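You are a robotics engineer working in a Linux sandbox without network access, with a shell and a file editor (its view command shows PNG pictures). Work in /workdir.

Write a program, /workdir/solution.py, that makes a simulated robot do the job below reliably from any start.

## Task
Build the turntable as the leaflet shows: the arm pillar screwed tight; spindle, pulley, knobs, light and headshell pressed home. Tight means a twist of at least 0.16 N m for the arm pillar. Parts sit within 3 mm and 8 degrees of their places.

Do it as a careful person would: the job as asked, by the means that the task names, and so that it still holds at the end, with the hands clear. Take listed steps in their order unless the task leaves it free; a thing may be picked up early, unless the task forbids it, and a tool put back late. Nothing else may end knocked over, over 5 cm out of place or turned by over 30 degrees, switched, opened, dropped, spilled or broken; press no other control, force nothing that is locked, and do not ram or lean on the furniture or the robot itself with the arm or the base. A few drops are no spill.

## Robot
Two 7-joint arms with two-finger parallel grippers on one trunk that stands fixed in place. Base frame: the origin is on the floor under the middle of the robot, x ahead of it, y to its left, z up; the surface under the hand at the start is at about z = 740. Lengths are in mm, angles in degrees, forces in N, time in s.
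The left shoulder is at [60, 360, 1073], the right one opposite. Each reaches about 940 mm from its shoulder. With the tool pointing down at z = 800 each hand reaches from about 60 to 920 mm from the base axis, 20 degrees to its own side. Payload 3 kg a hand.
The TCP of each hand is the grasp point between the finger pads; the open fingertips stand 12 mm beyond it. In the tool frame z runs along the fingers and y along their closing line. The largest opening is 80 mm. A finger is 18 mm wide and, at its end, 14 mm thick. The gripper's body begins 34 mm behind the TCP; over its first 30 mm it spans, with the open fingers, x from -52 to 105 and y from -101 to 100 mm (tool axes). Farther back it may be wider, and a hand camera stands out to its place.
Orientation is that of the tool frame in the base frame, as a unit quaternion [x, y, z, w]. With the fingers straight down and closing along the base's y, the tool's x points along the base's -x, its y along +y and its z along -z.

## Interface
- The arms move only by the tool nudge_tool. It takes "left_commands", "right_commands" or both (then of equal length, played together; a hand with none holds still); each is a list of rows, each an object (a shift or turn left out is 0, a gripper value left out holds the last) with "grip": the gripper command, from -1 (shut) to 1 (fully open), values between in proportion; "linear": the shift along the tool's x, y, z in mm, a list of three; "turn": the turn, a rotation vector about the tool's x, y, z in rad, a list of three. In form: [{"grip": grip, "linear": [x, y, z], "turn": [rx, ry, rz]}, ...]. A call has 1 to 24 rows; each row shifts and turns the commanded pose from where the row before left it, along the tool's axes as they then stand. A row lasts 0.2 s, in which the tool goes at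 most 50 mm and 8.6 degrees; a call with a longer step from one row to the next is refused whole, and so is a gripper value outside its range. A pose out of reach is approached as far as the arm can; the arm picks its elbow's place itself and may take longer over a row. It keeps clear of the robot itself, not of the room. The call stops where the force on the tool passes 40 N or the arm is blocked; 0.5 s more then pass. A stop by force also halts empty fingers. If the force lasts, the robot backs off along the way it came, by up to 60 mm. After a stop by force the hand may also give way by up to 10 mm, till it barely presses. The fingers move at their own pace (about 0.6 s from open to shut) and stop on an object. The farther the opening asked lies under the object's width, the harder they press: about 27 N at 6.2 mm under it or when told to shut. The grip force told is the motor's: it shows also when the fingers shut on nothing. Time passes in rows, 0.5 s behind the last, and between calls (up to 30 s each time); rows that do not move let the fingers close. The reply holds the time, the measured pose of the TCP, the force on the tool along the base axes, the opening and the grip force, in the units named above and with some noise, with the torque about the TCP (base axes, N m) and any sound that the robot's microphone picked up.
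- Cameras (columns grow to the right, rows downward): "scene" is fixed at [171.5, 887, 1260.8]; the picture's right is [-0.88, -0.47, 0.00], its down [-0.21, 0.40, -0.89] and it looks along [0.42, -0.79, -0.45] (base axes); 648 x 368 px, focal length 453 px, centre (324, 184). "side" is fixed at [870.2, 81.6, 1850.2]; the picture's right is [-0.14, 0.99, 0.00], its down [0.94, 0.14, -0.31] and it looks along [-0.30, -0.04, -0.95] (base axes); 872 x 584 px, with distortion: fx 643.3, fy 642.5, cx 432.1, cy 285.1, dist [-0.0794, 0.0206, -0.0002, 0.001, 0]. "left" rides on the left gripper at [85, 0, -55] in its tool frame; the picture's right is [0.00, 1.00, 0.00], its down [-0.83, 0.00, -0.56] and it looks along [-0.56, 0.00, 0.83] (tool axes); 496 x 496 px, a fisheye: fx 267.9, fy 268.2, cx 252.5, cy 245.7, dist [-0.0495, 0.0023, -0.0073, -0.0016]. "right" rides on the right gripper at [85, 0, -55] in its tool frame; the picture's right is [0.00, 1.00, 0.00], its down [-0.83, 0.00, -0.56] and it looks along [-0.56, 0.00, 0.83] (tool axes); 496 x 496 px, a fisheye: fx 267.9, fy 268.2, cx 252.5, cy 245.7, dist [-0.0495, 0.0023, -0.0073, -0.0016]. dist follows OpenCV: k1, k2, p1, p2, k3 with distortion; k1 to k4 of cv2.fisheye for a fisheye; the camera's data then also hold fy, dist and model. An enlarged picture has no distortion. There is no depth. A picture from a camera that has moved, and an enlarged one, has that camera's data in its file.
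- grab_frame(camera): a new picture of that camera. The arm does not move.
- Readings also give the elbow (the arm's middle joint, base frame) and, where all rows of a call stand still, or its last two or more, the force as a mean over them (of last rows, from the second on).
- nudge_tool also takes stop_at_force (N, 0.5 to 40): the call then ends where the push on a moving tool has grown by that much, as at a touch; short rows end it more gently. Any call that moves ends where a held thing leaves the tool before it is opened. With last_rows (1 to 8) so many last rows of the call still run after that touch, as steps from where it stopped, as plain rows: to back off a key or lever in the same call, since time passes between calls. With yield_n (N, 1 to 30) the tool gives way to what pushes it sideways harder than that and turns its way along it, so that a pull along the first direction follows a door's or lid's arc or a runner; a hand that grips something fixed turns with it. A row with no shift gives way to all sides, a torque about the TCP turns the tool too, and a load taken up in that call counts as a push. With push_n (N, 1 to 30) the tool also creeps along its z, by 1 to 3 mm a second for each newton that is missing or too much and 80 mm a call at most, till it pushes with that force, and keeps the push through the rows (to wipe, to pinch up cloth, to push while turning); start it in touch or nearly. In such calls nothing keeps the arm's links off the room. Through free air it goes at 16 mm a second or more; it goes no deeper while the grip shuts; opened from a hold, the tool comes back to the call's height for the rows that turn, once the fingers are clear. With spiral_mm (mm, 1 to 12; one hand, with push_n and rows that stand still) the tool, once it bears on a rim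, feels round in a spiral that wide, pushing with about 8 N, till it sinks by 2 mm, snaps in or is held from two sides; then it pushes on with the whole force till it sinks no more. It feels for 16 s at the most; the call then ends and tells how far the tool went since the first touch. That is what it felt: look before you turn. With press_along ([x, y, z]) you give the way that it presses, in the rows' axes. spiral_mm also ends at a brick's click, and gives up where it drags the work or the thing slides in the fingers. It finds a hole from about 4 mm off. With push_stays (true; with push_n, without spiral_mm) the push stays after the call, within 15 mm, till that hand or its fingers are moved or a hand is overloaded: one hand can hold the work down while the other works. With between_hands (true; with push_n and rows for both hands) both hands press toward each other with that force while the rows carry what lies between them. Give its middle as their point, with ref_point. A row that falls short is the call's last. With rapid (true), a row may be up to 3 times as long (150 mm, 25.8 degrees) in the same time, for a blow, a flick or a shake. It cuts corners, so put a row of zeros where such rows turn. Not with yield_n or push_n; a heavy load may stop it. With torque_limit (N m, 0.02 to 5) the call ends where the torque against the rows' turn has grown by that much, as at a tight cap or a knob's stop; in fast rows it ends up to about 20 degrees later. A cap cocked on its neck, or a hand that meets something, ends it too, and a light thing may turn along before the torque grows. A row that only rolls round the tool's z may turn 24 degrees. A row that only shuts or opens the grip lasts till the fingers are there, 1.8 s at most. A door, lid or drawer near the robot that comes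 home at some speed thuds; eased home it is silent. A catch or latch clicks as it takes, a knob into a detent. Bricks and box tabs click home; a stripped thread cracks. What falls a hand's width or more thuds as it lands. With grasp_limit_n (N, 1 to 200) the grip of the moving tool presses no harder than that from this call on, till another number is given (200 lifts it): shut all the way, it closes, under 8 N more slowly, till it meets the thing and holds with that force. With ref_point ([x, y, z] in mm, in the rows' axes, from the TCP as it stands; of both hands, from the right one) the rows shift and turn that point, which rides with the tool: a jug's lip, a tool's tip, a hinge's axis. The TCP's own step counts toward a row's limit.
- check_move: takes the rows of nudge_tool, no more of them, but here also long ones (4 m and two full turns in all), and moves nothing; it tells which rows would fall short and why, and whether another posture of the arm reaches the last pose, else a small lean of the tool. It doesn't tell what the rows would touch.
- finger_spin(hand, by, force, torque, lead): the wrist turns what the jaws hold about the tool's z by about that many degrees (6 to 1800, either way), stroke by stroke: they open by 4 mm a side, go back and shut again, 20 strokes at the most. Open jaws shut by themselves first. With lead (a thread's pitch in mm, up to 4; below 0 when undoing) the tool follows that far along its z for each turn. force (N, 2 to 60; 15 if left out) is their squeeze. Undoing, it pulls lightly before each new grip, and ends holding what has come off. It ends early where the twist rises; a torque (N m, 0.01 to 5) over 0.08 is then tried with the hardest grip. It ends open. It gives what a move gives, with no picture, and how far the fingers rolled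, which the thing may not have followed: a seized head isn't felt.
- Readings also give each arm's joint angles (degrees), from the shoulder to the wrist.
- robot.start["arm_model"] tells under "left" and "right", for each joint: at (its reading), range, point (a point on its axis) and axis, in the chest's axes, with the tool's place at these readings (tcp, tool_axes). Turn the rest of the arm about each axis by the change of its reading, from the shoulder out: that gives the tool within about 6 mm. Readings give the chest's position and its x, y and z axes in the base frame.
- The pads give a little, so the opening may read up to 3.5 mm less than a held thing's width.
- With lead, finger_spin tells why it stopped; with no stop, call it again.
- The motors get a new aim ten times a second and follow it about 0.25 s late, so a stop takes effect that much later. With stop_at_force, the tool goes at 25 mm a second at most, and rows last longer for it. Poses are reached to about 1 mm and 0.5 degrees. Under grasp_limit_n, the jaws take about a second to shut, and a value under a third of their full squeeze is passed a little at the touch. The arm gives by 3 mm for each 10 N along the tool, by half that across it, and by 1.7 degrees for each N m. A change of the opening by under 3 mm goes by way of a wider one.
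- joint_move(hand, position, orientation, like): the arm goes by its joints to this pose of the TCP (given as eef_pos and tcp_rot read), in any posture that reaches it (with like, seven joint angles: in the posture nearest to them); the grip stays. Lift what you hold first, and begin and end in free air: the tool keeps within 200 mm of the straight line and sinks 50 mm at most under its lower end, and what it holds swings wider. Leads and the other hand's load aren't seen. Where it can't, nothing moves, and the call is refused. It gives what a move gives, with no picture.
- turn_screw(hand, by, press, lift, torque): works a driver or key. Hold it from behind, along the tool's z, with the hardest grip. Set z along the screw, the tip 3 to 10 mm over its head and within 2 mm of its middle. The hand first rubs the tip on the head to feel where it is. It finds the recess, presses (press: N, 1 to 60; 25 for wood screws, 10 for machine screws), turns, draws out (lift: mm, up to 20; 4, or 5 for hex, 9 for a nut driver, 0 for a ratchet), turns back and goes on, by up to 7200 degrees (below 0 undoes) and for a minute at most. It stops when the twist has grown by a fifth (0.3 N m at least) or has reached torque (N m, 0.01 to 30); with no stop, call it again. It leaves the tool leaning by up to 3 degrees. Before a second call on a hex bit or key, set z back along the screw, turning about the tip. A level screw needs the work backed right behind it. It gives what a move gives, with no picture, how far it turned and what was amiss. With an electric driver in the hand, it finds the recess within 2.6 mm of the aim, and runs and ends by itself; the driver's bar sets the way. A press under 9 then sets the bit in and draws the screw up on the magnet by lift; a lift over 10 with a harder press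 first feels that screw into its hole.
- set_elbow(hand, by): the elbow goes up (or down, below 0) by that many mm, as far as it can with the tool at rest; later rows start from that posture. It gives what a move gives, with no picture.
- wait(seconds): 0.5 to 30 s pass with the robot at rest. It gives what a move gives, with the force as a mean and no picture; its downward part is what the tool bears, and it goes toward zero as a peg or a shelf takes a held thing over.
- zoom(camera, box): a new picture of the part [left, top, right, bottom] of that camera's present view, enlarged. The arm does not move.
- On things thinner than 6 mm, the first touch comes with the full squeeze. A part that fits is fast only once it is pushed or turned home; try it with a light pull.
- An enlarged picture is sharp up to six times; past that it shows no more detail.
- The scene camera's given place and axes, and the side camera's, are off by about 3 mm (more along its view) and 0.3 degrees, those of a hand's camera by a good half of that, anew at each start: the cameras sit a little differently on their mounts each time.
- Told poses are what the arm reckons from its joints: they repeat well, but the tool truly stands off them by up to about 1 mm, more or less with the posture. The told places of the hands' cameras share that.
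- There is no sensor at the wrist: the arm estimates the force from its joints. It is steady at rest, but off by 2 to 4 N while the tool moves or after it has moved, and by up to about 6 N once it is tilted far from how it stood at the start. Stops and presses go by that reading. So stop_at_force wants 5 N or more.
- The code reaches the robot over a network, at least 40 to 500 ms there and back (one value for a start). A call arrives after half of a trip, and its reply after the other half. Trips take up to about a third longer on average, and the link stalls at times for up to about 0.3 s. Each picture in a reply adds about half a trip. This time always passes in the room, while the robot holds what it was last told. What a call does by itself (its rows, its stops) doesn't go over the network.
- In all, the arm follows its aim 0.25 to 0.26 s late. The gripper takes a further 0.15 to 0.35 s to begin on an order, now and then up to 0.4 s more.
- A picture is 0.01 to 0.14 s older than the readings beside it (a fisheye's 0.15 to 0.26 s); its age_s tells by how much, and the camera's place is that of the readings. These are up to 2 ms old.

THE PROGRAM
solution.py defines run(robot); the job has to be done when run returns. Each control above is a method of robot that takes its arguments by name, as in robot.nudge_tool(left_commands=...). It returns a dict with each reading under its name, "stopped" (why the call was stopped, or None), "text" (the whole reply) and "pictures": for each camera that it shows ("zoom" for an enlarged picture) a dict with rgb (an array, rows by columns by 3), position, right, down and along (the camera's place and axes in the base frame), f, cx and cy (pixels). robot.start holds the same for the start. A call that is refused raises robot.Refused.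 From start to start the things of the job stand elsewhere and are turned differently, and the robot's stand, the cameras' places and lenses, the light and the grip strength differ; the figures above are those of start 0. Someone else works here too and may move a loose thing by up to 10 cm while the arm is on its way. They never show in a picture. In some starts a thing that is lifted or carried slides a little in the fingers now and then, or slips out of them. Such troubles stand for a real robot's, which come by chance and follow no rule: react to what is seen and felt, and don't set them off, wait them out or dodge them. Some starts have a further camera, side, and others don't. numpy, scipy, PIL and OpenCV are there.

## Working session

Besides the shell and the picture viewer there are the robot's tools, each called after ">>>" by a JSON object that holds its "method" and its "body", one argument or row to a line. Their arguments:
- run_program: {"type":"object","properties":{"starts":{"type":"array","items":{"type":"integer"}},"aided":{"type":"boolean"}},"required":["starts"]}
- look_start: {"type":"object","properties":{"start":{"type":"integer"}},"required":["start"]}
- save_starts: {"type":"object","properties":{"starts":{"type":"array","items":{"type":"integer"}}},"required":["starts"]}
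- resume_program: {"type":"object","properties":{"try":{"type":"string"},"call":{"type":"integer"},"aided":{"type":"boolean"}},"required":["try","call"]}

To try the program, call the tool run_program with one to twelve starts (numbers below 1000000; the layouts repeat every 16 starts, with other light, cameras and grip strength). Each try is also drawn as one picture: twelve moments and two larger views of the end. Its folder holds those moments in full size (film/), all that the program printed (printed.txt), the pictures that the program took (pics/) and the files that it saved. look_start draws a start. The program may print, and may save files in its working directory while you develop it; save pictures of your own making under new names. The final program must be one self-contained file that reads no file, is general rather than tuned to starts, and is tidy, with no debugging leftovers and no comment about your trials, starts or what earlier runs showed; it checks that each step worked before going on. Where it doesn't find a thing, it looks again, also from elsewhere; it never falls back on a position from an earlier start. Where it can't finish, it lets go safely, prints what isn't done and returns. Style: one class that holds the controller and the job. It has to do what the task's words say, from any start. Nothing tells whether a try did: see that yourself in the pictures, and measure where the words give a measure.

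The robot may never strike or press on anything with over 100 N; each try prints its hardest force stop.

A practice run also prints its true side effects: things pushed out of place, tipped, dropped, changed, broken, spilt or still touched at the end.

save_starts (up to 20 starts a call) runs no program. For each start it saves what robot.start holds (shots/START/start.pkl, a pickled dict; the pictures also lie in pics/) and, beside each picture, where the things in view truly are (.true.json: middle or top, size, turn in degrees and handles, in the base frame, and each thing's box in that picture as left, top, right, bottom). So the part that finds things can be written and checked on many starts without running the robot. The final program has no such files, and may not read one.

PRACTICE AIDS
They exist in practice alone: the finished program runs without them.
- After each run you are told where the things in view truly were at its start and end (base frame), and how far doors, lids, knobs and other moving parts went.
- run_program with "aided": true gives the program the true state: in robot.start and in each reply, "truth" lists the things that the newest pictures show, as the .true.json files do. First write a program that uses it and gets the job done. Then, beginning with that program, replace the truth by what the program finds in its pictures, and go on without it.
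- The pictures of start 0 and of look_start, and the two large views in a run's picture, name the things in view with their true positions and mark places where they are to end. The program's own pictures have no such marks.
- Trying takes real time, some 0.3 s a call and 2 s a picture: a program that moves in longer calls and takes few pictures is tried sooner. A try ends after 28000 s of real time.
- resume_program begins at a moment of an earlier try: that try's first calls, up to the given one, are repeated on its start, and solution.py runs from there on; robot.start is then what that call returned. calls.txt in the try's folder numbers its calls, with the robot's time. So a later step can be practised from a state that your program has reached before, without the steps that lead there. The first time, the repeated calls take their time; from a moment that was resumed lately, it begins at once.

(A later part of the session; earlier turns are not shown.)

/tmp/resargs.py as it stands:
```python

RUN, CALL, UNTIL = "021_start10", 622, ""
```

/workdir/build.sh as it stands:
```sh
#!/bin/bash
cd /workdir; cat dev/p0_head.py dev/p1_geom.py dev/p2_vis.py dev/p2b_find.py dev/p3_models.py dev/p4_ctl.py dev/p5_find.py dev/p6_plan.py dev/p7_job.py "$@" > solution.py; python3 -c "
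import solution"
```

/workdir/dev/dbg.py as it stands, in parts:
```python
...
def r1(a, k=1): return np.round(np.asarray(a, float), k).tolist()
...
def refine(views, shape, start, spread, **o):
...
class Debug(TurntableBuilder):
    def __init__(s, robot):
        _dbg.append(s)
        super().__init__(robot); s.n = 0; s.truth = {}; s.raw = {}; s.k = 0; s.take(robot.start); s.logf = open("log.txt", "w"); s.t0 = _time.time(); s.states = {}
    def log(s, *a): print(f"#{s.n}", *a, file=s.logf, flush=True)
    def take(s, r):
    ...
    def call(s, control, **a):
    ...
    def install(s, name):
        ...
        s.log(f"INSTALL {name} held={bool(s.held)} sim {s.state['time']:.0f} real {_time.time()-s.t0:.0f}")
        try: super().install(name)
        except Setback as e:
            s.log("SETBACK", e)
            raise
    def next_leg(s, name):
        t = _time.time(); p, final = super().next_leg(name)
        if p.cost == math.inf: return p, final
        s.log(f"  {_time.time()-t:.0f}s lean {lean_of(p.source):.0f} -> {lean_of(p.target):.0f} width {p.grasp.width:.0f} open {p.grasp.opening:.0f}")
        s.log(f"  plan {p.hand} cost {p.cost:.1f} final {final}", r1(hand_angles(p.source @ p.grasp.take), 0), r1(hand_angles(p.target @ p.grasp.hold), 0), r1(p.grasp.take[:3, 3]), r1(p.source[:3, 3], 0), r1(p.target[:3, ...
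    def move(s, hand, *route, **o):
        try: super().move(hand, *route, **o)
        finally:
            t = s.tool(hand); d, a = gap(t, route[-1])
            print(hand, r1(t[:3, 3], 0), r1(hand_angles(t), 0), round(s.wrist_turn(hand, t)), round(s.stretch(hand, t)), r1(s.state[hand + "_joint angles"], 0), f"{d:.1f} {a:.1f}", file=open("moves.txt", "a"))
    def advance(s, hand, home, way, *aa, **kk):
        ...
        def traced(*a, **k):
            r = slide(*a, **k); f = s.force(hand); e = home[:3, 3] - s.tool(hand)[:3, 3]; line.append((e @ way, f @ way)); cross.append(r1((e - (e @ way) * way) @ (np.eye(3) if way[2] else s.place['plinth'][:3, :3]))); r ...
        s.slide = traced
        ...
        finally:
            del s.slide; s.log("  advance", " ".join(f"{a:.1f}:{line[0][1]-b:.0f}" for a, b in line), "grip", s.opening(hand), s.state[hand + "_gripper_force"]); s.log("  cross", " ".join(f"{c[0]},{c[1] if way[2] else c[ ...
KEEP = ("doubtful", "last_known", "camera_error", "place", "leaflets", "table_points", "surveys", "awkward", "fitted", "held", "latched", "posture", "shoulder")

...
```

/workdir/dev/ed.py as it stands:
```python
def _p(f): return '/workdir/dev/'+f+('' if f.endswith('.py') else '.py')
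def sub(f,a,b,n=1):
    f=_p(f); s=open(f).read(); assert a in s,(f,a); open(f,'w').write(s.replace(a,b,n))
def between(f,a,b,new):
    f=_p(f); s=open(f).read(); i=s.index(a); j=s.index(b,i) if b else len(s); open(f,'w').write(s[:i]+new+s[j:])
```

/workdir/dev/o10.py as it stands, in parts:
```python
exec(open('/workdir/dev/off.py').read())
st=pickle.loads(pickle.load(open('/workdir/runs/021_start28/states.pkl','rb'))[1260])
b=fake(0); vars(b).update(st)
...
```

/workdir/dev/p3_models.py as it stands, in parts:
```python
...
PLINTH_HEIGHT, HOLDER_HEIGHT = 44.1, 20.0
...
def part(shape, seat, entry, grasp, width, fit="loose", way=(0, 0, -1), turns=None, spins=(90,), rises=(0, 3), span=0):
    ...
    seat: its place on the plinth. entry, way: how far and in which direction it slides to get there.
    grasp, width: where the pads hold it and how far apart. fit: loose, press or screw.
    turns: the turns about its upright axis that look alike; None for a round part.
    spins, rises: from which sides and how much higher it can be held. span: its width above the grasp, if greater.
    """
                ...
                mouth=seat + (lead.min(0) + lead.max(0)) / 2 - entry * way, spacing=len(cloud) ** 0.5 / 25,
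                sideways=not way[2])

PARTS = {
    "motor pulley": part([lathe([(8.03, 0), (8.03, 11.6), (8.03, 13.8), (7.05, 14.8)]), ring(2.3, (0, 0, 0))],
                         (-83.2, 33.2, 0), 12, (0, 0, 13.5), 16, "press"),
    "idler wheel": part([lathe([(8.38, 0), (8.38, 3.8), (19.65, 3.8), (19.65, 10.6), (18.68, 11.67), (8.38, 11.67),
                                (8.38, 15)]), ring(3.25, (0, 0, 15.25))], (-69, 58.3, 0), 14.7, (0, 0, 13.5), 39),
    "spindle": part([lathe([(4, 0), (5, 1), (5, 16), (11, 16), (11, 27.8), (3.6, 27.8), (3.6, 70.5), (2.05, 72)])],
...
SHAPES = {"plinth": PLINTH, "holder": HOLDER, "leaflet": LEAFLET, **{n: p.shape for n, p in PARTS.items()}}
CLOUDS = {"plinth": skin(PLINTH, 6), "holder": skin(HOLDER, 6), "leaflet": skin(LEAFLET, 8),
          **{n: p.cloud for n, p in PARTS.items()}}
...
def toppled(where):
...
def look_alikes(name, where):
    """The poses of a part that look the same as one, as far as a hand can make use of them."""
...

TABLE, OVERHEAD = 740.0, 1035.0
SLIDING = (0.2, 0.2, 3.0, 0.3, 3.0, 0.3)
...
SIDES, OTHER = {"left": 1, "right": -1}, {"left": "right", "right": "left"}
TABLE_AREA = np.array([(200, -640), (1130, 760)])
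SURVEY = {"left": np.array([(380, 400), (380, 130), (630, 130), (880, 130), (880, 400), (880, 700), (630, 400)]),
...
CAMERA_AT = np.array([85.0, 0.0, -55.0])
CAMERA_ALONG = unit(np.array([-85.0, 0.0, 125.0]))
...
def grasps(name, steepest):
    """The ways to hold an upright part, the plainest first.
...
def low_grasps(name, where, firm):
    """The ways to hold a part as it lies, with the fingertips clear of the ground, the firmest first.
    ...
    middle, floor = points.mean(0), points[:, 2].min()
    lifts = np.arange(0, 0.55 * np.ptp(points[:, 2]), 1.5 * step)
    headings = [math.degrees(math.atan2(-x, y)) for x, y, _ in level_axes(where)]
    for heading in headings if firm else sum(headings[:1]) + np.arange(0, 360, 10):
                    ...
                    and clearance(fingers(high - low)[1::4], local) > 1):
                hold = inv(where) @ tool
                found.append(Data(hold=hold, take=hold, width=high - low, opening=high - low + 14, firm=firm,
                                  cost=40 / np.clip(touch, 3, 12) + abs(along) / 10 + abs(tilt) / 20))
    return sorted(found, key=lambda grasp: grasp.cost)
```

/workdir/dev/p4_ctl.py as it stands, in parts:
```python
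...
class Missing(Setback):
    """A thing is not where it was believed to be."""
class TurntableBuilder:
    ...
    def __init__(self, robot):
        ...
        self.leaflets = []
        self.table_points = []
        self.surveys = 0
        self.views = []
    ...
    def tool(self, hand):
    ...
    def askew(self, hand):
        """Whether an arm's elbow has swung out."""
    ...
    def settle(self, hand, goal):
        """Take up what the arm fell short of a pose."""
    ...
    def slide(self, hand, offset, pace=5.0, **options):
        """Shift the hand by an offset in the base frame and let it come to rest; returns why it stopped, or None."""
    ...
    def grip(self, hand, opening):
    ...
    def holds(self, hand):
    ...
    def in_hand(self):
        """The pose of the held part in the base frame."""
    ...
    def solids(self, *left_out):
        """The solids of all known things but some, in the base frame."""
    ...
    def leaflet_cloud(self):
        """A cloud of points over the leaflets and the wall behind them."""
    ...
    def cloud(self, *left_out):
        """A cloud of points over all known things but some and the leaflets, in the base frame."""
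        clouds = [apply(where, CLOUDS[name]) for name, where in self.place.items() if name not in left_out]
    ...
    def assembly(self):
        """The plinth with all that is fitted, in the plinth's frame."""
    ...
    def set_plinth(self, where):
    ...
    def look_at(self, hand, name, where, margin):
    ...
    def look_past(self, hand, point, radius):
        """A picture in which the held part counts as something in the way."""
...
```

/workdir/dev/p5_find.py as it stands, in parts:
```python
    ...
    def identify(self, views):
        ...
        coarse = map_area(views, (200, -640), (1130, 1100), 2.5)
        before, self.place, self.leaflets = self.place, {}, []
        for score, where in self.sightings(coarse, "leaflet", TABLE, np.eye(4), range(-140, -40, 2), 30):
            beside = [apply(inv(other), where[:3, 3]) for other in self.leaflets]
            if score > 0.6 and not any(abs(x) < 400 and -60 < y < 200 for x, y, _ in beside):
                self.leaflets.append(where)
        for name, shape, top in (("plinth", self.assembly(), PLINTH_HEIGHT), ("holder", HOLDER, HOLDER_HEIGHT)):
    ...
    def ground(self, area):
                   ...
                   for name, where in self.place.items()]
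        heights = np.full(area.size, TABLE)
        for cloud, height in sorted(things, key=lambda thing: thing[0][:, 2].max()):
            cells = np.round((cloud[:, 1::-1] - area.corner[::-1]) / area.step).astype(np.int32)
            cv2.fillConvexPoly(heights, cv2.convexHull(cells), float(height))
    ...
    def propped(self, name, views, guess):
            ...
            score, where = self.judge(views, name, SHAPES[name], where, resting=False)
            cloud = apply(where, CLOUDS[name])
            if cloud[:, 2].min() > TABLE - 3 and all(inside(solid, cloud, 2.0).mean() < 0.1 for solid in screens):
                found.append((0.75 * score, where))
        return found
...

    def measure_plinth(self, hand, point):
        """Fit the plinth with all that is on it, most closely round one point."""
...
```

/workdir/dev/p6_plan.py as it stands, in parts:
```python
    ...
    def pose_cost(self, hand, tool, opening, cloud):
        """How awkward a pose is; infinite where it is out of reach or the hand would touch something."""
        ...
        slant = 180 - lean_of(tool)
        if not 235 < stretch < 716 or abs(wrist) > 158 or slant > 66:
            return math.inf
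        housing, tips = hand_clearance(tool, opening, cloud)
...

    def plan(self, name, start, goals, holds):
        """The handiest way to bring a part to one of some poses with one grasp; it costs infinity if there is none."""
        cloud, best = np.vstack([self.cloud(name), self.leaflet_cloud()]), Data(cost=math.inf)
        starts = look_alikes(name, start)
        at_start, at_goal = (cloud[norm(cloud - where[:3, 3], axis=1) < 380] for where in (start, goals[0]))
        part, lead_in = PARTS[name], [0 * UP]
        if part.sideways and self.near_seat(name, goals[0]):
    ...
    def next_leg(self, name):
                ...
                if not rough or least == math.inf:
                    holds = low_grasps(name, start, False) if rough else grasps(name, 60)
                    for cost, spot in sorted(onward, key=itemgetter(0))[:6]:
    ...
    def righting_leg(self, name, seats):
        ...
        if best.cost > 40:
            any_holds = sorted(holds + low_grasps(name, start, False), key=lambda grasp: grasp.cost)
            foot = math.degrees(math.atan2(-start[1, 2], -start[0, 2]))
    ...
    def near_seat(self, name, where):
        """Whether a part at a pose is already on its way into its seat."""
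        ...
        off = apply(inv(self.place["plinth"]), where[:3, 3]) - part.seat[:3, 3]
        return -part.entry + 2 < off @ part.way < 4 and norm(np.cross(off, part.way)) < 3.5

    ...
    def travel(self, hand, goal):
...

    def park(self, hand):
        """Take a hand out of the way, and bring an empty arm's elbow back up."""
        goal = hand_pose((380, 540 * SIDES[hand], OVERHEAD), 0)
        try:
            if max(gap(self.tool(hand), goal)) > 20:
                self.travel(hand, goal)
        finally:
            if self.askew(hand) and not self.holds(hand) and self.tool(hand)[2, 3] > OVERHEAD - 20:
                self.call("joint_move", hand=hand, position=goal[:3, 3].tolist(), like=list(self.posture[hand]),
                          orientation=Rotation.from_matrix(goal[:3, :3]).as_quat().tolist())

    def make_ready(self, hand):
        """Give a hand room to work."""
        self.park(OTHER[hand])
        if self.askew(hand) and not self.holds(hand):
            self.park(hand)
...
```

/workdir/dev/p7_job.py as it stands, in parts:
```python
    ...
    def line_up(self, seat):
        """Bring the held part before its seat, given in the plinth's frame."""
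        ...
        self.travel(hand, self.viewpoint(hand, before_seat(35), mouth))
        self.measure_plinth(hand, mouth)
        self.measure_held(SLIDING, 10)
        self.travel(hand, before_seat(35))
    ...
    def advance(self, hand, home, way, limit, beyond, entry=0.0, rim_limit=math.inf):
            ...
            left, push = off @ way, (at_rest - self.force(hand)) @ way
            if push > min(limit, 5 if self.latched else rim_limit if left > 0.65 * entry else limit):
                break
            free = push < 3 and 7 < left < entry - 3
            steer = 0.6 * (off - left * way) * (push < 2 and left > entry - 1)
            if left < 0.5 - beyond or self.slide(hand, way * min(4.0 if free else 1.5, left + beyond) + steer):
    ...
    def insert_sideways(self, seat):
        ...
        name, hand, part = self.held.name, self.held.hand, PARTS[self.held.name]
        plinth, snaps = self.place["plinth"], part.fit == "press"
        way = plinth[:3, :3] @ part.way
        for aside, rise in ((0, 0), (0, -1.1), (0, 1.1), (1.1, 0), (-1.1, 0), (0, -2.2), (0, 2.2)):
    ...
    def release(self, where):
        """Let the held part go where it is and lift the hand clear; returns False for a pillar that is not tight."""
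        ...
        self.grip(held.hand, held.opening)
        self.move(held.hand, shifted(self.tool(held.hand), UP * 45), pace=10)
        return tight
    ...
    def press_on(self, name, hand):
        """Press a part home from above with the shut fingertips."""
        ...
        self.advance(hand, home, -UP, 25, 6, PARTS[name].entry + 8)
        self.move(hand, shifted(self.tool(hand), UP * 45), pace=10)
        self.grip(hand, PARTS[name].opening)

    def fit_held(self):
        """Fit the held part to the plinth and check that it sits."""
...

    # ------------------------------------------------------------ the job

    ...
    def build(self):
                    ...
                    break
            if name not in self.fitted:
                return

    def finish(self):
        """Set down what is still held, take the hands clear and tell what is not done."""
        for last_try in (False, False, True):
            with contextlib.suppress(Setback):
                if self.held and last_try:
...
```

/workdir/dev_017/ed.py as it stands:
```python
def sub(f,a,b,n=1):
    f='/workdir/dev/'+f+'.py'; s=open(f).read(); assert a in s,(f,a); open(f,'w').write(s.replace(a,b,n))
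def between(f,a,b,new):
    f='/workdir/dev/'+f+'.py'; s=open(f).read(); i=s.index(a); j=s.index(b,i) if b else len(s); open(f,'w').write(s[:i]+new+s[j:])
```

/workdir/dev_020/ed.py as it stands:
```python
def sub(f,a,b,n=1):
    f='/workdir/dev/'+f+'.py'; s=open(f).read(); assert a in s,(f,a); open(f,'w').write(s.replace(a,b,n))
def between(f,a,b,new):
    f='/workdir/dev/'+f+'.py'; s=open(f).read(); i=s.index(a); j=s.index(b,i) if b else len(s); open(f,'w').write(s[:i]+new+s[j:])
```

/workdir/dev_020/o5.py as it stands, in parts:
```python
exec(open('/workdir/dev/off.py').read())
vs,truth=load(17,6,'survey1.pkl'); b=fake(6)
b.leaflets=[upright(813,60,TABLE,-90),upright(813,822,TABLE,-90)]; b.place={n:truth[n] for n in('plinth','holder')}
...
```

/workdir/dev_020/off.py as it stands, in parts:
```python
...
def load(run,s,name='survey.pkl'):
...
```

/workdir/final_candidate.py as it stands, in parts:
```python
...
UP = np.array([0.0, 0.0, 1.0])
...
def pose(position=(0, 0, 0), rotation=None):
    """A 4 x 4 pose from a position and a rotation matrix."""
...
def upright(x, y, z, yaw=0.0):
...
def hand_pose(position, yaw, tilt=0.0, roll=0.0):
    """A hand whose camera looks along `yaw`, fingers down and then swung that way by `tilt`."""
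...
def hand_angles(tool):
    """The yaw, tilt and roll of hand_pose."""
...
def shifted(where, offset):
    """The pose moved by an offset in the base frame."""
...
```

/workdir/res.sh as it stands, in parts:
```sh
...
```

```bash
cd /workdir && export OMP_NUM_THREADS=1 OPENBLAS_NUM_THREADS=1; cat > /tmp/t.py <<'EOF'
exec(open('/workdir/dev/off.py').read())
for run,s in [(20,1),(20,6),(20,9),(20,13),(21,7),(21,8),(21,10),(21,11),(21,14),(21,15),(21,28),(19,2),(19,5),(19,12)]:
    try: vs,truth=load(run,s,'survey1.pkl')
    except Exception as e: print(run,s,e); continue
    a=map_area(vs,(200,-640),(1130,1100),2.5); e=edge_map(a,TABLE)[...,0]
    prof=-np.median(e[:64,130:430],axis=1)
    pk=[(200+2.5*i,round(float(prof[i]),2)) for i in range(1,63) if prof[i]>=prof[i-1] and prof[i]>prof[i+1] and prof[i]>0.08]
    print(run,s,pk,flush=True)
EOF
timeout 500 python3 /tmp/t.py
```

```text
20 1 [(235.0, 1.03), (325.0, 0.09), (350.0, 0.09)]
20 6 [(235.0, 1.03), (350.0, 0.1)]
20 9 [(237.5, 1.01)]
20 13 [(260.0, 0.1), (287.5, 0.99)]
21 7 [(235.0, 1.03), (350.0, 0.09)]
21 8 [(235.0, 1.01), (327.5, 0.15), (347.5, 0.1)]
21 10 [(260.0, 0.09), (285.0, 0.99)]
21 11 [(235.0, 1.01), (350.0, 0.1)]
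21 14 [(235.0, 1.02), (345.0, 0.14)]
21 15 [(235.0, 1.02)]
21 28 [(235.0, 1.02), (350.0, 0.09)]
19 2 [(235.0, 1.01), (350.0, 0.09)]
19 5 [(235.0, 1.02)]
19 12 [(235.0, 1.01), (350.0, 0.09)]
```

```bash
cd /workdir && cp -r dev dev_022 && cat > /tmp/e.py <<'EOF'
exec(open('/workdir/dev/ed.py').read())
# --- table front, false leaflets
sub('p4_ctl','''        self.table_points = []
''','''        self.table_front = 0.0
        self.table_points = []
''')
sub('p5_find','''        before, self.place, self.leaflets = self.place, {}, []
''','''        across = np.median(edge_map(coarse, TABLE)[:64, 130:430, 0], axis=1)
        self.table_front = coarse.corner[0] + coarse.step * across.argmin() * (across.min() < -0.5)
        before, self.place, self.leaflets = self.place, {}, []
''')
sub('p5_find','''            if score > 0.6 and not any(abs(x) < 400 and -60 < y < 200 for x, y, _ in beside):
''','''            if score > 0.6 and not any(y > (-60 if abs(x) < 400 else 150) for x, y, _ in beside):
''')
sub('p5_find','''        heights = np.full(area.size, TABLE)
''','''        heights = np.full(area.size, TABLE)
        heights[area.corner[0] + area.step * np.arange(len(heights)) < self.table_front + 15] = 0
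''')
sub('p5_find','''        cloud = apply(where, CLOUDS[name])
        return any(inside(solid, cloud, 1.0).any() for solid in self.solids("plinth", "holder")) or any(
''','''        if self.near_seat(name, where) and not toppled(where):
            return False
        cloud = apply(where, CLOUDS[name])
        return any(inside(solid, cloud, 1.0).any() for solid in self.solids("plinth", "holder")) or any(
''')
sub('p4_ctl','''        """A cloud of points over all known things but some and the leaflets, in the base frame."""''','''        """A cloud of points over the plinth, the holder and the parts but some, in the base frame."""''')
# --- measuring
between('p5_find','    def measure_plinth(',None,'''    def measure_plinth(self, hand):
        """Fit the plinth with all that is on it."""
        where, shape, screens = self.place["plinth"], self.assembly(), self.solids("plinth", *self.fitted)
        where = upright(*where[:2, 3], TABLE + PLINTH_HEIGHT, yaw_of(where))
        view = self.look_past(hand, apply(self.tool(hand), CAMERA_AT + 140 * CAMERA_ALONG), 105)
        start = search([view], shape, [spun(where, a) for a in (0, -1, 1)], 5, 0.6, spacing=4, screens=screens)
        seen, share = refine([view], shape, start, (3, 3, 0.05, 0.03, 0.03, 0.5), screens=screens, prior=where,
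                             spacing=2.0, window=1.5)
        if share < 0.4:
            raise Missing("the plinth is not where it was")
        self.set_plinth(seen)

    def measure_mount(self, name, view, along=(0,)):
        """Shift the plinth so that what a part goes on matches a close picture. The tonearm may have swung."""
        where, shape, screens = self.place["plinth"], self.assembly(), self.solids("plinth", *self.fitted)
        if PARTS[name].sideways:
            shape = moved(SHAPES["tonearm"], PARTS["tonearm"].seat)
            shifts = sorted(itertools.product(np.arange(-4, 4.1, 0.4), along, [0]), key=norm)
            where = search([view], shape, [where @ pose(shift) for shift in shifts], 0, 0.4, (0,), 0.6, screens)
        seen, _ = refine([view], shape, where, (0.6, 0.6, 0.05, 0.01, 0.01, 0.01), screens=screens, spacing=0.6,
                         window=0.8)
        self.set_plinth(seen)

    def measure_seated(self, hand, name, seat, aside=1):
        """How far a part is from its seat, along the plinth's axes; None where it is not seen near it."""
        part, screens = PARTS[name], self.solids(name)
        view = self.look_at(hand, name, self.place["plinth"] @ seat, 10 if part.fit == "press" else 26)
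        if part.sideways and part.fit == "loose":
            self.measure_mount(name, view, np.arange(-2, 2.1, 1))
        plinth = self.place["plinth"]
        guesses = [plinth @ shifted(seat, -out * part.way) for out in np.arange(-3, min(part.entry, 16) + 1, 1.0)]
        start = search([view], part.shape, guesses, aside, 1, screens=screens)
        spread = np.r_[np.where(part.way, 3, 0.5), 0.5, 0.5, 1 if part.turns else 0.01]
        seen, share = refine([view], part.shape, start, spread, axes=plinth[:3, :3], screens=screens,
                             spacing=part.spacing)
        grasp = apply(inv(plinth) @ seen, part.grasp)
        return grasp - apply(seat, part.grasp) if share > 0.25 else None
''')
sub('p5_find','10 if part.fit == "press" else 26)','26 if part.slides else 10)')
sub('p5_find','if part.sideways and part.fit == "loose":','if part.slides:')
sub('p3_models','''                sideways=not way[2])''','''                sideways=not way[2], slides=not way[2] and fit == "loose")''')
sub('p3_models','''fit: loose, press or screw.
''','''fit: loose, press or screw.
    A loose part that goes on sideways slides on its mount without a stop.
''')
sub('p7_job','''        self.measure_plinth(hand, mouth)
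''','''        self.measure_plinth(hand)
        self.measure_mount(self.held.name, self.look_past(hand, mouth, 28))
''')
sub('p7_job','steer = 0.6 *','steer = 0.3 *')
sub('p7_job','''        plinth, snaps = self.place["plinth"], part.fit == "press"
''','''        plinth, snaps = self.place["plinth"], not part.slides
''')
between('p7_job','    def fit_held(','    # ------------------------------------------------------------ the job','''    def ease(self, hand, name, offset):
        """Come down on a fitted part again, pinch it and shift it by an offset in the plinth's frame."""
        above, offset = self.tool(hand), self.place["plinth"][:3, :3] @ offset
        self.grip(hand, PARTS[name].opening + 14)
        try:
            self.move(hand, shifted(above, -CLEAR * UP - offset), pace=6, stop_at_force=7)
            self.grip(hand, 0)
            self.slide(hand, offset, pace=1.5, stop_at_force=7)
        finally:
            self.grip(hand, PARTS[name].opening + 14)
            self.move(hand, above, pace=10)

    def fit_held(self):
        """Fit the held part to the plinth and check that it sits."""
        name, hand, seat, part = self.held.name, self.held.hand, self.held.seat, PARTS[self.held.name]
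        if not self.near_seat(name, self.in_hand()):
            self.line_up(seat)
        self.latched = False
        (self.insert_sideways if part.sideways else self.insert)(seat)
        if not self.release(self.place["plinth"] @ seat):
            raise Missing(f"the {name} does not get tight")
        for attempt in range(3):
            off = self.measure_seated(hand, name, seat)
            out = math.nan if off is None else -off @ part.way
            if attempt == 2 or self.latched:
                break
            if part.slides and abs(out) > 1.2:
                self.ease(hand, name, out * part.way)
            elif not (part.sideways or attempt) and out > (-math.inf if part.fit == "press" else 2.5):
                self.press_on(name, hand)
            else:
                break
        if not (-(2.5 if part.slides else 9) < out < 2.5 or (self.latched and not out > 4)):
            raise Missing(f"the {name} does not sit in its seat")
        self.fitted.append(name)

    def straighten_tonearm(self):
        """Bring the headshell back over its place where the work on the tonearm has swung it aside."""
        name, seat = "headshell", PARTS["headshell"].seat
        where = self.place["plinth"] @ seat
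        plan = self.plan(name, where, [where], [grasp for grasp in grasps(name, 30) if grasp.opening > 40])
        if plan.cost == math.inf:
            return
        self.make_ready(plan.hand)
        self.grip(plan.hand, plan.grasp.opening)
        self.travel(plan.hand, shifted(where @ plan.grasp.hold, CLEAR * UP))
        for _ in range(3):
            self.measure_plinth(plan.hand)
            off = self.measure_seated(plan.hand, name, seat, 7)
            if off is None or abs(off[0]) < 1.3:
                return
            self.settle(plan.hand, shifted(self.place[name] @ plan.grasp.hold, CLEAR * UP))
            self.ease(plan.hand, name, np.zeros(3))

''')
sub('p7_job','''self.move(held.hand, shifted(self.tool(held.hand), UP * 45), pace=10)''','''self.move(held.hand, shifted(self.tool(held.hand), CLEAR * UP), pace=10)''')
sub('p7_job','''self.move(hand, shifted(self.tool(hand), UP * 45), pace=10)''','''self.move(hand, shifted(self.tool(hand), CLEAR * UP), pace=10)''')
sub('p3_models','TABLE, OVERHEAD = 740.0, 1035.0','TABLE, OVERHEAD, CLEAR = 740.0, 1035.0, 45.0')
sub('p7_job','''            if name not in self.fitted:
                return

''','''            if name not in self.fitted:
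                return
        for _ in range(3):
            with contextlib.suppress(Setback):
                return self.straighten_tonearm()

''')
# --- parking
sub('p3_models','''TABLE_AREA =''','''PARKING = {hand: hand_pose((380, 540 * side, OVERHEAD), 0) for hand, side in SIDES.items()}
TABLE_AREA =''')
sub('p6_plan','''        if not 235 < stretch < 716 or abs(wrist) > 158 or slant > 66:
''','''        crowded = norm((tool - PARKING[OTHER[hand]])[:2, 3]) < 300
        if not 235 < stretch < 716 or abs(wrist) > 158 or slant > 66 or crowded:
''')
between('p6_plan','    def park(','    def make_ready(','''    def park(self, hand):
        """Take a hand out of the way. An empty arm that is stuck or has its elbow out goes there by its joints."""
        goal = PARKING[hand]
        try:
            if max(gap(self.tool(hand), goal)) > 20:
                self.travel(hand, goal)
        except Setback:
            self.slide(hand, UP * max(OVERHEAD - self.tool(hand)[2, 3], 0), pace=20, stop_at_force=15)
            if self.holds(hand) or self.tool(hand)[2, 3] < OVERHEAD - 20:
                raise
        if not self.holds(hand) and (self.askew(hand) or max(gap(self.tool(hand), goal)) > 20):
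            self.call("joint_move", hand=hand, position=goal[:3, 3].tolist(), like=list(self.posture[hand]),
                      orientation=Rotation.from_matrix(goal[:3, :3]).as_quat().tolist())

''')
# --- rough grasps
sub('p3_models','''    lifts = np.arange(0, 0.55 * np.ptp(points[:, 2]), 1.5 * step)
''','''    lifts = np.arange(0, (0.55 if firm else 0.75) * np.ptp(points[:, 2]), 1.5 * step)
''')
sub('p3_models','''                hold = inv(where) @ tool
                found.append(Data(hold=hold, take=hold, width=high - low, opening=high - low + 14, firm=firm,
                                  cost=40 / np.clip(touch, 3, 12) + abs(along) / 10 + abs(tilt) / 20))
''','''                hold, room = inv(where) @ tool, min(35 - (high - low) / 2, 20)
                cost = 40 / np.clip(touch, 3, 12) + abs(along) / 10 + abs(tilt) / 20
                manners = [(0, 14, 0), (0, 8, 10), (room, 8 + 2 * room, 20), (-room, 8 + 2 * room, 20)]
                found += [Data(hold=hold, take=hold @ pose((0, aside, 0)), width=high - low, opening=high - low + wider,
                               firm=firm, cost=cost + more) for aside, wider, more in manners[:1 if firm else 4]]
''')
EOF
python3 /tmp/e.py && ./build.sh && grep -n "near\b\|plinth near\|measure_plinth" dev/dbg.py
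```

```text
25:    label = {"calibrate": "pads", "measure_part": n, "measure_held": f"held {n}", "measure_seated": f"seated {n}", "measure_plinth": "plinth wide" if "prior" in o else "plinth near"}.get(c)
46:        s.k += 1; n = label.replace("held ", "").replace("seated ", "").replace(" wide", "").replace(" near", "")
```

```bash
cd /workdir && cat > /tmp/e.py <<'EOF'
exec(open('/workdir/dev/ed.py').read())
between('p7_job','    def ease(','    def straighten_tonearm(','''    def ease(self, hand, name, offset):
        """Come down on a fitted part again, pinch it and shift it by an offset in the plinth's frame."""
        above, opening = self.tool(hand), PARTS[name].opening + 14
        self.grip(hand, opening)
        try:
            self.move(hand, shifted(above, -CLEAR * UP), pace=6, stop_at_force=7)
            self.grip(hand, 0)
            self.slide(hand, self.place["plinth"][:3, :3] @ offset, pace=1.5, stop_at_force=7)
        finally:
            self.grip(hand, opening)
            self.move(hand, above, pace=10)

    def sits(self, hand, name, seat):
        """Whether a part that was let go is home. Where it is nearly so, it is first pressed or eased the rest."""
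        part = PARTS[name]

        def short():
            return -self.measure_seated(hand, name, seat) @ part.way

        out = short()
        if part.slides:
            for _ in range(2):
                if abs(out) > 1.2:
                    self.ease(hand, name, out * part.way)
                    out = short()
            return abs(out) < 2.5
        if not self.latched and (out > 2.5 or (part.fit == "press" and out <= 2.5)):
            self.press_on(name, hand)
            out = short()
        return out < 2.5 or (self.latched and not out > 4)

    def fit_held(self):
        """Fit the held part to the plinth and check that it sits."""
        name, hand, seat = self.held.name, self.held.hand, self.held.seat
        if not self.near_seat(name, self.in_hand()):
            self.line_up(seat)
        self.latched = False
        (self.insert_sideways if PARTS[name].sideways else self.insert)(seat)
        if not self.release(self.place["plinth"] @ seat):
            raise Missing(f"the {name} does not get tight")
        if not self.sits(hand, name, seat):
            raise Missing(f"the {name} does not sit in its seat")
        self.fitted.append(name)

''')
sub('p7_job','''            off = self.measure_seated(plan.hand, name, seat, 7)
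            if off is None or abs(off[0]) < 1.3:
''','''            if not abs(self.measure_seated(plan.hand, name, seat, 7)[0]) > 1.3:
''')
sub('p5_find','''None where it is not seen near it.''','''not a number where it is not seen there.''')
sub('p5_find','''        grasp = apply(inv(plinth) @ seen, part.grasp)
        return grasp - apply(seat, part.grasp) if share > 0.25 else None
''','''        off = apply(inv(plinth) @ seen, part.grasp) - apply(seat, part.grasp)
        return off if share > 0.25 else off * math.nan
''')
sub('p5_find','''        guesses = [plinth @ shifted(seat, -out * part.way) for out in np.arange(-3, min(part.entry, 16) + 1, 1.0)]
''','''        guesses = [plinth @ shifted(seat, -out * part.way)
                   for out in np.arange(-7 if part.slides else -3, min(part.entry, 16) + 1, 1.0)]
''')
sub('p6_plan','off @ part.way < 4 and','off @ part.way < 9 and')
sub('p6_plan','''    def plan(self, name, start, goals, holds):
        """The handiest way to bring a part to one of some poses with one grasp; it costs infinity if there is none."""
        cloud, best = np.vstack([self.cloud(name), self.leaflet_cloud()]), Data(cost=math.inf)
        starts = look_alikes(name, start)
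        at_start, at_goal = (cloud[norm(cloud - where[:3, 3], axis=1) < 380] for where in (start, goals[0]))
''','''    def surroundings(self, name, where):
        """A cloud of points over all that a hand might touch while it holds a part at a pose."""
        cloud = np.vstack([self.cloud(name), self.leaflet_cloud()])
        return cloud[norm(cloud - where[:3, 3], axis=1) < 380]

    def rough_grasps(self, name):
        """The best rough grasps for which there is room round a part as it lies."""
        start, cloud = self.place[name], self.surroundings(name, self.place[name])
        usable = (grasp for grasp in low_grasps(name, start, False)
                  if any(self.pose_cost(hand, start @ grasp.take, grasp.opening, cloud) < math.inf for hand in SIDES))
        return list(itertools.islice(usable, 600))

    def plan(self, name, start, goals, holds):
        """The handiest way to bring a part to one of some poses with one grasp; it costs infinity if there is none."""
        starts, best = look_alikes(name, start), Data(cost=math.inf)
        at_start, at_goal = self.surroundings(name, start), self.surroundings(name, goals[0])
''')
sub('p6_plan','holds = low_grasps(name, start, False) if rough else','holds = self.rough_grasps(name) if rough else')
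sub('p6_plan','sorted(holds + low_grasps(name, start, False), key','sorted(holds + self.rough_grasps(name), key')
# debug
sub('dbg','"measure_plinth": "plinth wide" if "prior" in o else "plinth near"}','"measure_plinth": "plinth wide", "measure_mount": "plinth near"}')
sub('dbg','''(np.eye(3) if way[2] else''','''(np.eye(3) if abs(way[2]) > .5 else''')
sub('dbg','''{c[1] if way[2] else c[2]}''','''{c[1] if abs(way[2]) > .5 else c[2]}''')
sub('dbg','''        try: super().install(name)
        except Setback as e:
            s.log("SETBACK", e)
            raise
''','''        try: super().install(name)
        except Setback as e:
            s.log("SETBACK", e); s.bad = s.bad + 1 if re.search("not to be seen|no way", str(e)) else s.bad
            if s.bad > 2 or _time.process_time() - s.c0 > 1300: print("GUARD"); raise Done
            raise
    def measure_seated(s, hand, name, *a):
        off = super().measure_seated(hand, name, *a); s.log("  SEATED", name, r1(off), "true", s.rel(name)); return off
    def rel(s, name):
        if name in s.truth and "plinth" in s.truth: return r1(apply(inv(s.truth["plinth"]), s.truth[name][:3, 3]) - PARTS[name].seat[:3, 3])
    def finish(s):
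        super().finish()
        if s.truth:
            s.robot and s.call("grab_frame", camera="scene"); s.log("END", {n.split()[-1]: s.rel(n) for n in PARTS if s.rel(n) and max(map(abs, s.rel(n))) > 1.2})
''')
sub('dbg','s.t0 = _time.time(); s.states','s.t0 = _time.time(); s.c0 = _time.process_time(); s.bad = 0; s.states')
sub('dbg','KEEP = ("doubtful",','KEEP = ("table_front", "doubtful",')
EOF
python3 /tmp/e.py && ./build.sh && export OMP_NUM_THREADS=1 OPENBLAS_NUM_THREADS=1; cat > /tmp/t.py <<'EOF'
__name__='x'; exec(open('/workdir/dev/o10.py').read())
n='counterweight'
t=time.time(); p,f=b.next_leg(n); print(p.cost,f,time.time()-t)
if p.cost<1e9: print(p.hand,r1(hand_angles(p.source@p.grasp.take)),r1(p.grasp.take[:3,3]),r1(p.grasp.hold[:3,3]),p.grasp.opening,p.grasp.width,r1(p.target[:3,3]))
EOF
timeout 500 python3 /tmp/t.py
```

```text
24.995052914398617 False 43.441800355911255
left [-45.2, 22.0, -0.0] [-12.4, 1.1, 29.5] [-12.4, 1.1, 29.5] 32.994863688193846 18.994863688193846 [560.0, 320.0, 740.0]
```

```bash
cd /workdir && ./res.sh 021_start10 622 none
```

```text
(no output)
```

>>> {"method": "resume_program", "body": {
  "try": "runs/021_start10",
  "call": 622,
  "aided": true
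}}

```text
start 10: the program ran to its end; ended at 1511 s after 133 calls; force stops 0; side effects: none; picture: runs/024_start10/film.png
truly, at the start (base frame, mm): turntable plinth middle [614.0, 89.0, 769.0], turned 175.0 degrees; idler wheel middle [815.0, 157.0, 747.0], turned -28.0 degrees; platter middle [499.0, 334.0, 760.0], turned 63.0 degrees; record weight middle [462.0, -176.0, 751.0], turned -88.0 degrees; arm rest middle [683.0, -106.0, 781.0], turned -93.0 degrees; tonearm middle [689.0, -166.0, 773.0], turned -93.0 degrees; counterweight middle [597.0, -267.0, 751.0], turned -102.0 degrees; spindle middle [836.0, -163.0, 776.0], turned -132.0 degrees; motor pulley middle [600.0, 495.0, 748.0], turned 168.0 degrees; arm pillar middle [536.0, -183.0, 766.0], turned 116.0 degrees; headshell middle [666.0, -231.0, 750.0], turned -76.0 degrees; stylus light middle [684.0, -283.0, 765.0], turned -50.0 degrees; volume knob middle [687.0, 244.0, 749.0], turned 108.0 degrees; pitch knob middle [756.0, 266.0, 749.0], turned 56.0 degrees; turntable parts holder middle [681.0, -136.0, 757.0], turned -93.0 degrees; leaflet middle [959.0, 110.0, 873.0], turned -90.0 degrees
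truly, at the end (base frame, mm): turntable plinth middle [613.0, 88.0, 769.0], turned 176.0 degrees; platter middle [653.0, 77.0, 807.0], turned 42.0 degrees; record weight middle [653.0, 77.0, 838.0], turned -70.0 degrees; arm rest middle [516.0, 112.0, 805.0], turned -5.0 degrees; tonearm middle [512.0, 68.0, 831.0], turned 175.0 degrees; counterweight middle [507.0, 10.0, 832.0], turned -6.0 degrees; arm pillar middle [509.0, 38.0, 810.0], turned 146.0 degrees; headshell middle [520.0, 157.0, 827.0], turned 175.0 degrees; stylus light middle [600.0, 178.0, 799.0], turned -11.0 degrees; volume knob middle [739.0, 158.0, 793.0], turned 179.0 degrees; pitch knob middle [558.0, 174.0, 793.0], turned 134.0 degrees; yellow filter middle [585.0, 605.0, 748.0], turned -90.0 degrees; red filter middle [615.0, 670.0, 748.0], turned -90.0 degrees; blue filter middle [585.0, 740.0, 748.0], turned -90.0 degrees
The turntable is built.
```

```bash
cd /workdir && cut -c1-175 runs/024_start10/log.txt | sed 's/\.0\b//g' | tail -50
```

```text
#622 INSTALL headshell held=True sim 1273 real 0
#625   f1 plinth wide: 0.66 at [615.5, 87, 784.1] d [-0.5, -0.2, 0] rot [-0, -0, 0.4] err [2.5, -1, 0.1] tilt 0
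#626   f2 plinth near: 0.68 at [614.3, 87.4, 784.1] d [-0, 0.3, 0] rot [-0, 0, 0] err [1.3, -0.6, 0.1] tilt 0
#627   f3 held headshell: 0.49 at [522.5, 169.1, 852.5] d [-0, -0, -0.1] rot [0.1, 0.4, -0] err [1.5, 1.1, -0.5] tilt 90
#640   advance 14:0 12.8:0 11.3:1 10:1 8.8:3 8.1:4 6.9:5 7:1 grip 17.3 36.1
#640   cross 0.5,0.2 -0,0.3 -0.5,0.3 0.4,-0 0.2,0.1 -0.4,-0 0,-0.4 -0,-0.3
#647   advance 14.8:0 13.7:-0 12.3:0 11:3 10.9:7 11.1:1 grip 17.3 36
#647   cross -0.3,-1.4 0.4,-1.1 -0.1,-1 -0.2,-0.4 -0.6,-0.6 0.5,-0.3
#658   nudge_tool stopped=None heard=snap  [46.8, 17.3]
#661   advance 14.9:0 14:-0 12.4:-0 10.8:-0 9.4:-1 8.4:2 7.2:3 6.7:4 5.6:5 2.9:4 1.8:4 2:7 1.8:2 grip 17.3 36
#661   cross 0,1.8 -0,1.4 0.2,1.1 -0.4,1.2 -0.1,0.5 -0.1,0.5 -0.2,0.1 -0.4,-0 -0.9,-0.5
#664   f4 seated headshell: 0.50 at [519.9, 158.6, 816.9] d [0.4, -0.2, -0.2] rot [0.2, 0, 0.1] err [1.9, 1.6, 0.9] tilt 91
#664   SEATED headshell [-0.6, -2.4, -0.3] true [-0.4, -0.7, -1.1]
#664 INSTALL counterweight held=False sim 1346 real 191
#664   0s lean 0 -> 0 width 22 open 46
#664   plan right cost 1 final True [-12, -0, -0] [86, -0, -0] [0, 0, 14] [598, -269, 739] [508, 9, 821]
#667   f5 counterweight: 0.94 at [599.1, -268.4, 739.3] d [0.2, -0.3, -0] rot [0, -0.1, 0.3] err [2.1, -1.4, -0.7] tilt 90
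#667   f6 counterweight: 0.90 at [598.3, -268.2, 739.9] d [-0.5, -0.1, 0.7] rot [0.3, 0.5, 0.5] err [1.3, -1.2, -0.1] tilt 90
#669   f7 counterweight: 0.92 at [599.2, -268.5, 739.3] d [0.1, -0.1, 0.1] rot [-0, -0.1, 0.2] err [2.2, -1.5, -0.7] tilt 90
#669   f8 counterweight: 0.93 at [599, -268.4, 739.7] d [-0.1, 0, 0.5] rot [0.2, -0.5, 0.4] err [2, -1.4, -0.3] tilt 90
#677   f9 counterweight: 0.80 at [599.6, -268.9, 739.4] d [-0.1, -0.4, 0.1] rot [-0, -0, -0.7] err [2.6, -1.9, -0.6] tilt 90
#677   f10 counterweight: 0.79 at [599.6, -269, 739.4] d [-0.1, -0.5, 0.1] rot [-0.4, -0.2, -0.8] err [2.6, -2, -0.6] tilt 90
#679   f11 held counterweight: 0.81 at [600, -269, 739.4] d [0.2, -0, -0] rot [0, -0, 0] err [3, -1, -0.6] tilt 90
#679 INSTALL counterweight held=True sim 1372 real 216
#682   f12 plinth wide: 0.66 at [615.6, 86.9, 784.1] d [1.3, -0.5, 0] rot [-0, -0, -0.1] err [2.6, -1.1, 0.1] tilt 0
#683   f13 plinth near: 0.82 at [614.8, 87.9, 784.1] d [0, 1, 0] rot [-0, 0, -0] err [1.8, -0.1, 0.1] tilt 0
#684   f14 held counterweight: 0.91 at [506.8, -20.9, 886.4] d [0.3, 0, -0.3] rot [0, 1.3, 0.1] err [0.8, 1.1, -0.6] tilt 90
#703   advance 29.1:0 27.9:0 26.6:-0 24.9:-0 23:0 22:0 17.9:1 14:1 9.9:0 6:0 4.4:0 3.2:1 1.6:1 -0.6:2 grip 21.6 35.8
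#703   cross -0.1,-0.7 -0.1,-0.7 0.3,-0.5 -0.2,0 0,0.1 0.2,0.3 0.3,0.5 -0.1,0.3 0,-0.2
#706   f15 plinth near: 0.60 at [615.1, 88.2, 784.1] d [0.3, 0.3, 0] rot [-0, 0, -0] err [2.1, 0.2, 0.1] tilt 0
#706   f16 seated counterweight: 0.85 at [509.4, 8.7, 820.8] d [0.2, -0.6, -0.3] rot [-0.7, -0.3, -0.5] err [1.4, -0.3, 0.8] tilt 90
#706   SEATED counterweight [-0.8, 1.5, -0.3] true [-0.8, 0.1, -1]
#713   f17 plinth near: 0.57 at [615.2, 88.3, 784.1] d [0.1, 0.1, 0] rot [-0, 0, 0] err [2.2, 0.3, 0.1] tilt 0
#713   f18 seated counterweight: 0.80 at [509.9, 9.8, 821.3] d [0.1, 0.4, 0.1] rot [0.5, -0.3, 0.8] err [1.9, -0.2, 0.3] tilt 90
#713   SEATED counterweight [-1.1, 0.2, 0.1] true [-0.7, -0.9, 0]
#716   f19 plinth wide: 0.66 at [615.4, 87.2, 784.1] d [0.2, -1.1, -0] rot [-0, -0, -0.1] err [2.4, -0.8, 0.1] tilt 0
#717   f20 seated headshell: 0.47 at [515.7, 159.2, 817.1] d [-0.3, 0.1, -0] rot [0, 0, 2] err [1.7, 2.2, 0.1] tilt 90
#717   SEATED headshell [5.1, -2.5, -0] true [3.6, -0.4, -0.1]
#727   f21 plinth wide: 0.71 at [615.7, 87.6, 784.1] d [0.3, 0.4, -0] rot [-0, -0, 0] err [2.7, -0.4, 0.1] tilt 0
#728   f22 seated headshell: 0.51 at [522.3, 158.7, 817.1] d [0.2, -0.1, -0] rot [0.1, 0, -0.5] err [1.3, 1.7, 0.1] tilt 90
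#728   SEATED headshell [-1.5, -2.2, -0.1] true [-3.4, -0.9, -0.1]
#738   f23 plinth wide: 0.70 at [615.6, 87.2, 784.1] d [-0.1, -0.4, -0] rot [-0, -0, 0] err [2.6, -0.8, 0.1] tilt 0
#739   f24 seated headshell: 0.51 at [522.3, 158.2, 817] d [0.1, 0.1, -0.1] rot [0.1, 0, -0.6] err [1.3, 1.2, 0] tilt 90
#739   SEATED headshell [-1.5, -2.1, -0.1] true [-3.4, -0.9, -0.1]
#752 END {'rest': [-1.6, -0.2, 0], 'headshell': [-2.4, -0.8, -0.1]}
```

```bash
cd /workdir && for d in runs/020_start{1,6,9,13} runs/021_start{7,8,10,11,14,15,28}; do echo "== $d"; sed -n '/INSTALL headshell held=True/,/INSTALL counterweight/p' $d/log.txt | grep -E "advance|SPIRAL|heard=snap" | sed 's/\.0\b//g; s/nudge_tool stopped=//; s/grip.*//' | cut -c1-120 | head -6; done
```

```text
== runs/020_start1
#561   advance 14.3:0 12.6:0 11.7:0 9.9:1 8.1:1 7.4:2 5.4:3 4.6:5 4:6 3.2:8 3.3:2 
#562   stopped in row 2 (right hand): it sank and bears again, or is held from two sides; the commanded pose is now the 
#562   SPIRAL [[-0.4, -3.9, 0.3]]
#566   advance -0.9:0 -0.9:5 -1.2:6 -1:1 
== runs/020_start6
#747   None heard=snap  [79.9, 16.8]
#750   advance 13.5:0 12.5:-2 11.2:-2 9.8:-0 7.9:1 7.4:2 6.2:3 5:4 3.7:4 2.1:3 1.1:5 0.8:10 1.1:1 
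== runs/020_start9
#624   None heard=snap  [41.4, 16.9]
#625   advance 15:0 13.5:0 11.6:0 10.3:-0 8.8:-0 7.7:1 5.9:2 5:3 3.7:5 2.4:6 0.9:6 -0.6:6 -0.6:2 
== runs/020_start13
#647   advance 14.8:0 13.2:1 11.7:1 10.8:1 8.4:2 7.2:3 5.9:4 4.8:5 4:7 3.1:7 3.2:1 
#648   stopped in row 2 (left hand): it sank and bears again, or is held from two sides; the commanded pose is now the m
#648   SPIRAL [[-2.6, -0.5, 0]]
#652   advance -0.5:0 -0.6:4 -0.8:8 -0.6:2 
== runs/021_start7
#696   advance 14:0 12.8:0 11.3:2 8.9:0 7.4:0 6.3:1 6.2:5 6:8 6.3:1 
#697   stopped in row 2 (right hand): it sank and bears again, or is held from two sides; the commanded pose is now the 
#697   SPIRAL [[4.8, 0.7, -0.3]]
#701   advance -2.7:0 -2.8:5 -2.8:10 -2.8:2 
== runs/021_start8
#623   None heard=snap  [17.5, 41.6]
#624   advance 14:0 13.1:0 11.4:1 9.9:0 9:3 7:2 6.3:3 5.1:5 3.9:7 1.8:5 0.5:5 1.1:-0 
== runs/021_start10
#638   advance 14.2:0 13:-0 11.5:0 11:3 10.6:7 10.6:10 10.7:2 
#639   stopped in row 2 (right hand): it sank and bears again, or is held from two sides; the commanded pose is now the 
#639   SPIRAL [[-0.3, -8.7, 0]]
#643   advance 2:0 1.9:3 1.8:6 2:2 
== runs/021_start11
#580   advance 13.8:0 12.4:0 11:0 9.2:-0 8.2:-0 7.7:3 7.4:8 7.6:-0 
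#581   SPIRAL [[0.1, -2.1, 0.4]]
#592   advance 7.2:0 7.1:3 6.2:3 4.6:2 2.6:3 1.3:2 0.1:3 -1.7:1 -2.8:1 -4.3:2 -5.5:2 
#615   advance 14.3:0 12.5:1 11:0 9.8:-0 8.5:0 6.6:-1 5.6:-0 3.8:1 2.3:0 1.2:2 1.1:7 1.1:9 1.3:1 
#637   None heard=snap  [46.4, 17.2]
#638   advance 13.3:0 12:0 10.7:0 9.3:1 7.6:0 7.4:3 5.1:2 4.2:4 3.3:5 1:5 0:5 -1.3:5 -1.3:0 
== runs/021_start14
#622   None heard=snap  [46.7, 17.1]
#624   advance 13.8:0 12.6:-0 11.4:-0 10:-0 8.2:-1 7.2:0 5.2:2 4.2:4 3.2:5 2.5:6 1.9:6 -0.7:6 -2.1:4 -2.2:7 -2.1:4 
== runs/021_start15
#747   None heard=snap  [16.8, 79.7]
#749   advance 14.2:0 12.8:-0 11.3:0 9.9:0 8:1 7.3:1 6:2 4.4:2 3.7:3 2.4:4 1.1:5 -0.9:4 -1.4:5 -1.4:3 
== runs/021_start28
#1001   None heard=snap  [34, 17]
#1002   advance 13:0 12.1:2 10.4:2 9.3:-0 7.5:0 7.1:3 4.9:1 4.5:4 3.4:3 3.1:5 0.3:6 -0.8:6 -0.7:4 
```

```bash
cd /workdir && cat > /tmp/e.py <<'EOF'
exec(open('/workdir/dev/ed.py').read())
sub('p7_job','rim_limit if left > 0.65 * entry else limit','rim_limit if left > 0.88 * entry else limit')
sub('p7_job','''        for _ in range(3):
            self.measure_plinth(plan.hand)
            if not abs(self.measure_seated(plan.hand, name, seat, 7)[0]) > 1.3:
''','''        for allowed in (1.5, 2.0, 2.0):
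            self.measure_plinth(plan.hand)
            if not abs(self.measure_seated(plan.hand, name, seat, 7)[0]) > allowed:
''')
EOF
python3 /tmp/e.py && ./build.sh && cp solution.py final_candidate.py && ./build.sh dev/dbg.py && tail -5 solution.py && cat dev/p8_run.py && tail -8 dev/p7_job.py
```

```text
class Done(Exception): pass
STOP_AT_SLIP = True
def run(robot):
    try: Debug(robot).run()
    except Done: pass


def run(robot):
    TurntableBuilder(robot).run()
        undone = [name for name in PARTS if name not in self.fitted]
        print("Not fitted: " + ", ".join(undone) + "." if undone else "The turntable is built.")

    def run(self):
        try:
            self.build()
        finally:
            self.finish()
```

```bash
cd /workdir && sed -i 's|dev/p7_job.py "\$@"|dev/p7_job.py "${@:-dev/p8_run.py}"|' build.sh && ./build.sh && tail -4 solution.py && cp solution.py final_candidate.py && ./build.sh dev/dbg.py && tail -3 solution.py
```

```text
def run(robot):
    TurntableBuilder(robot).run()
def run(robot):
    try: Debug(robot).run()
    except Done: pass
```

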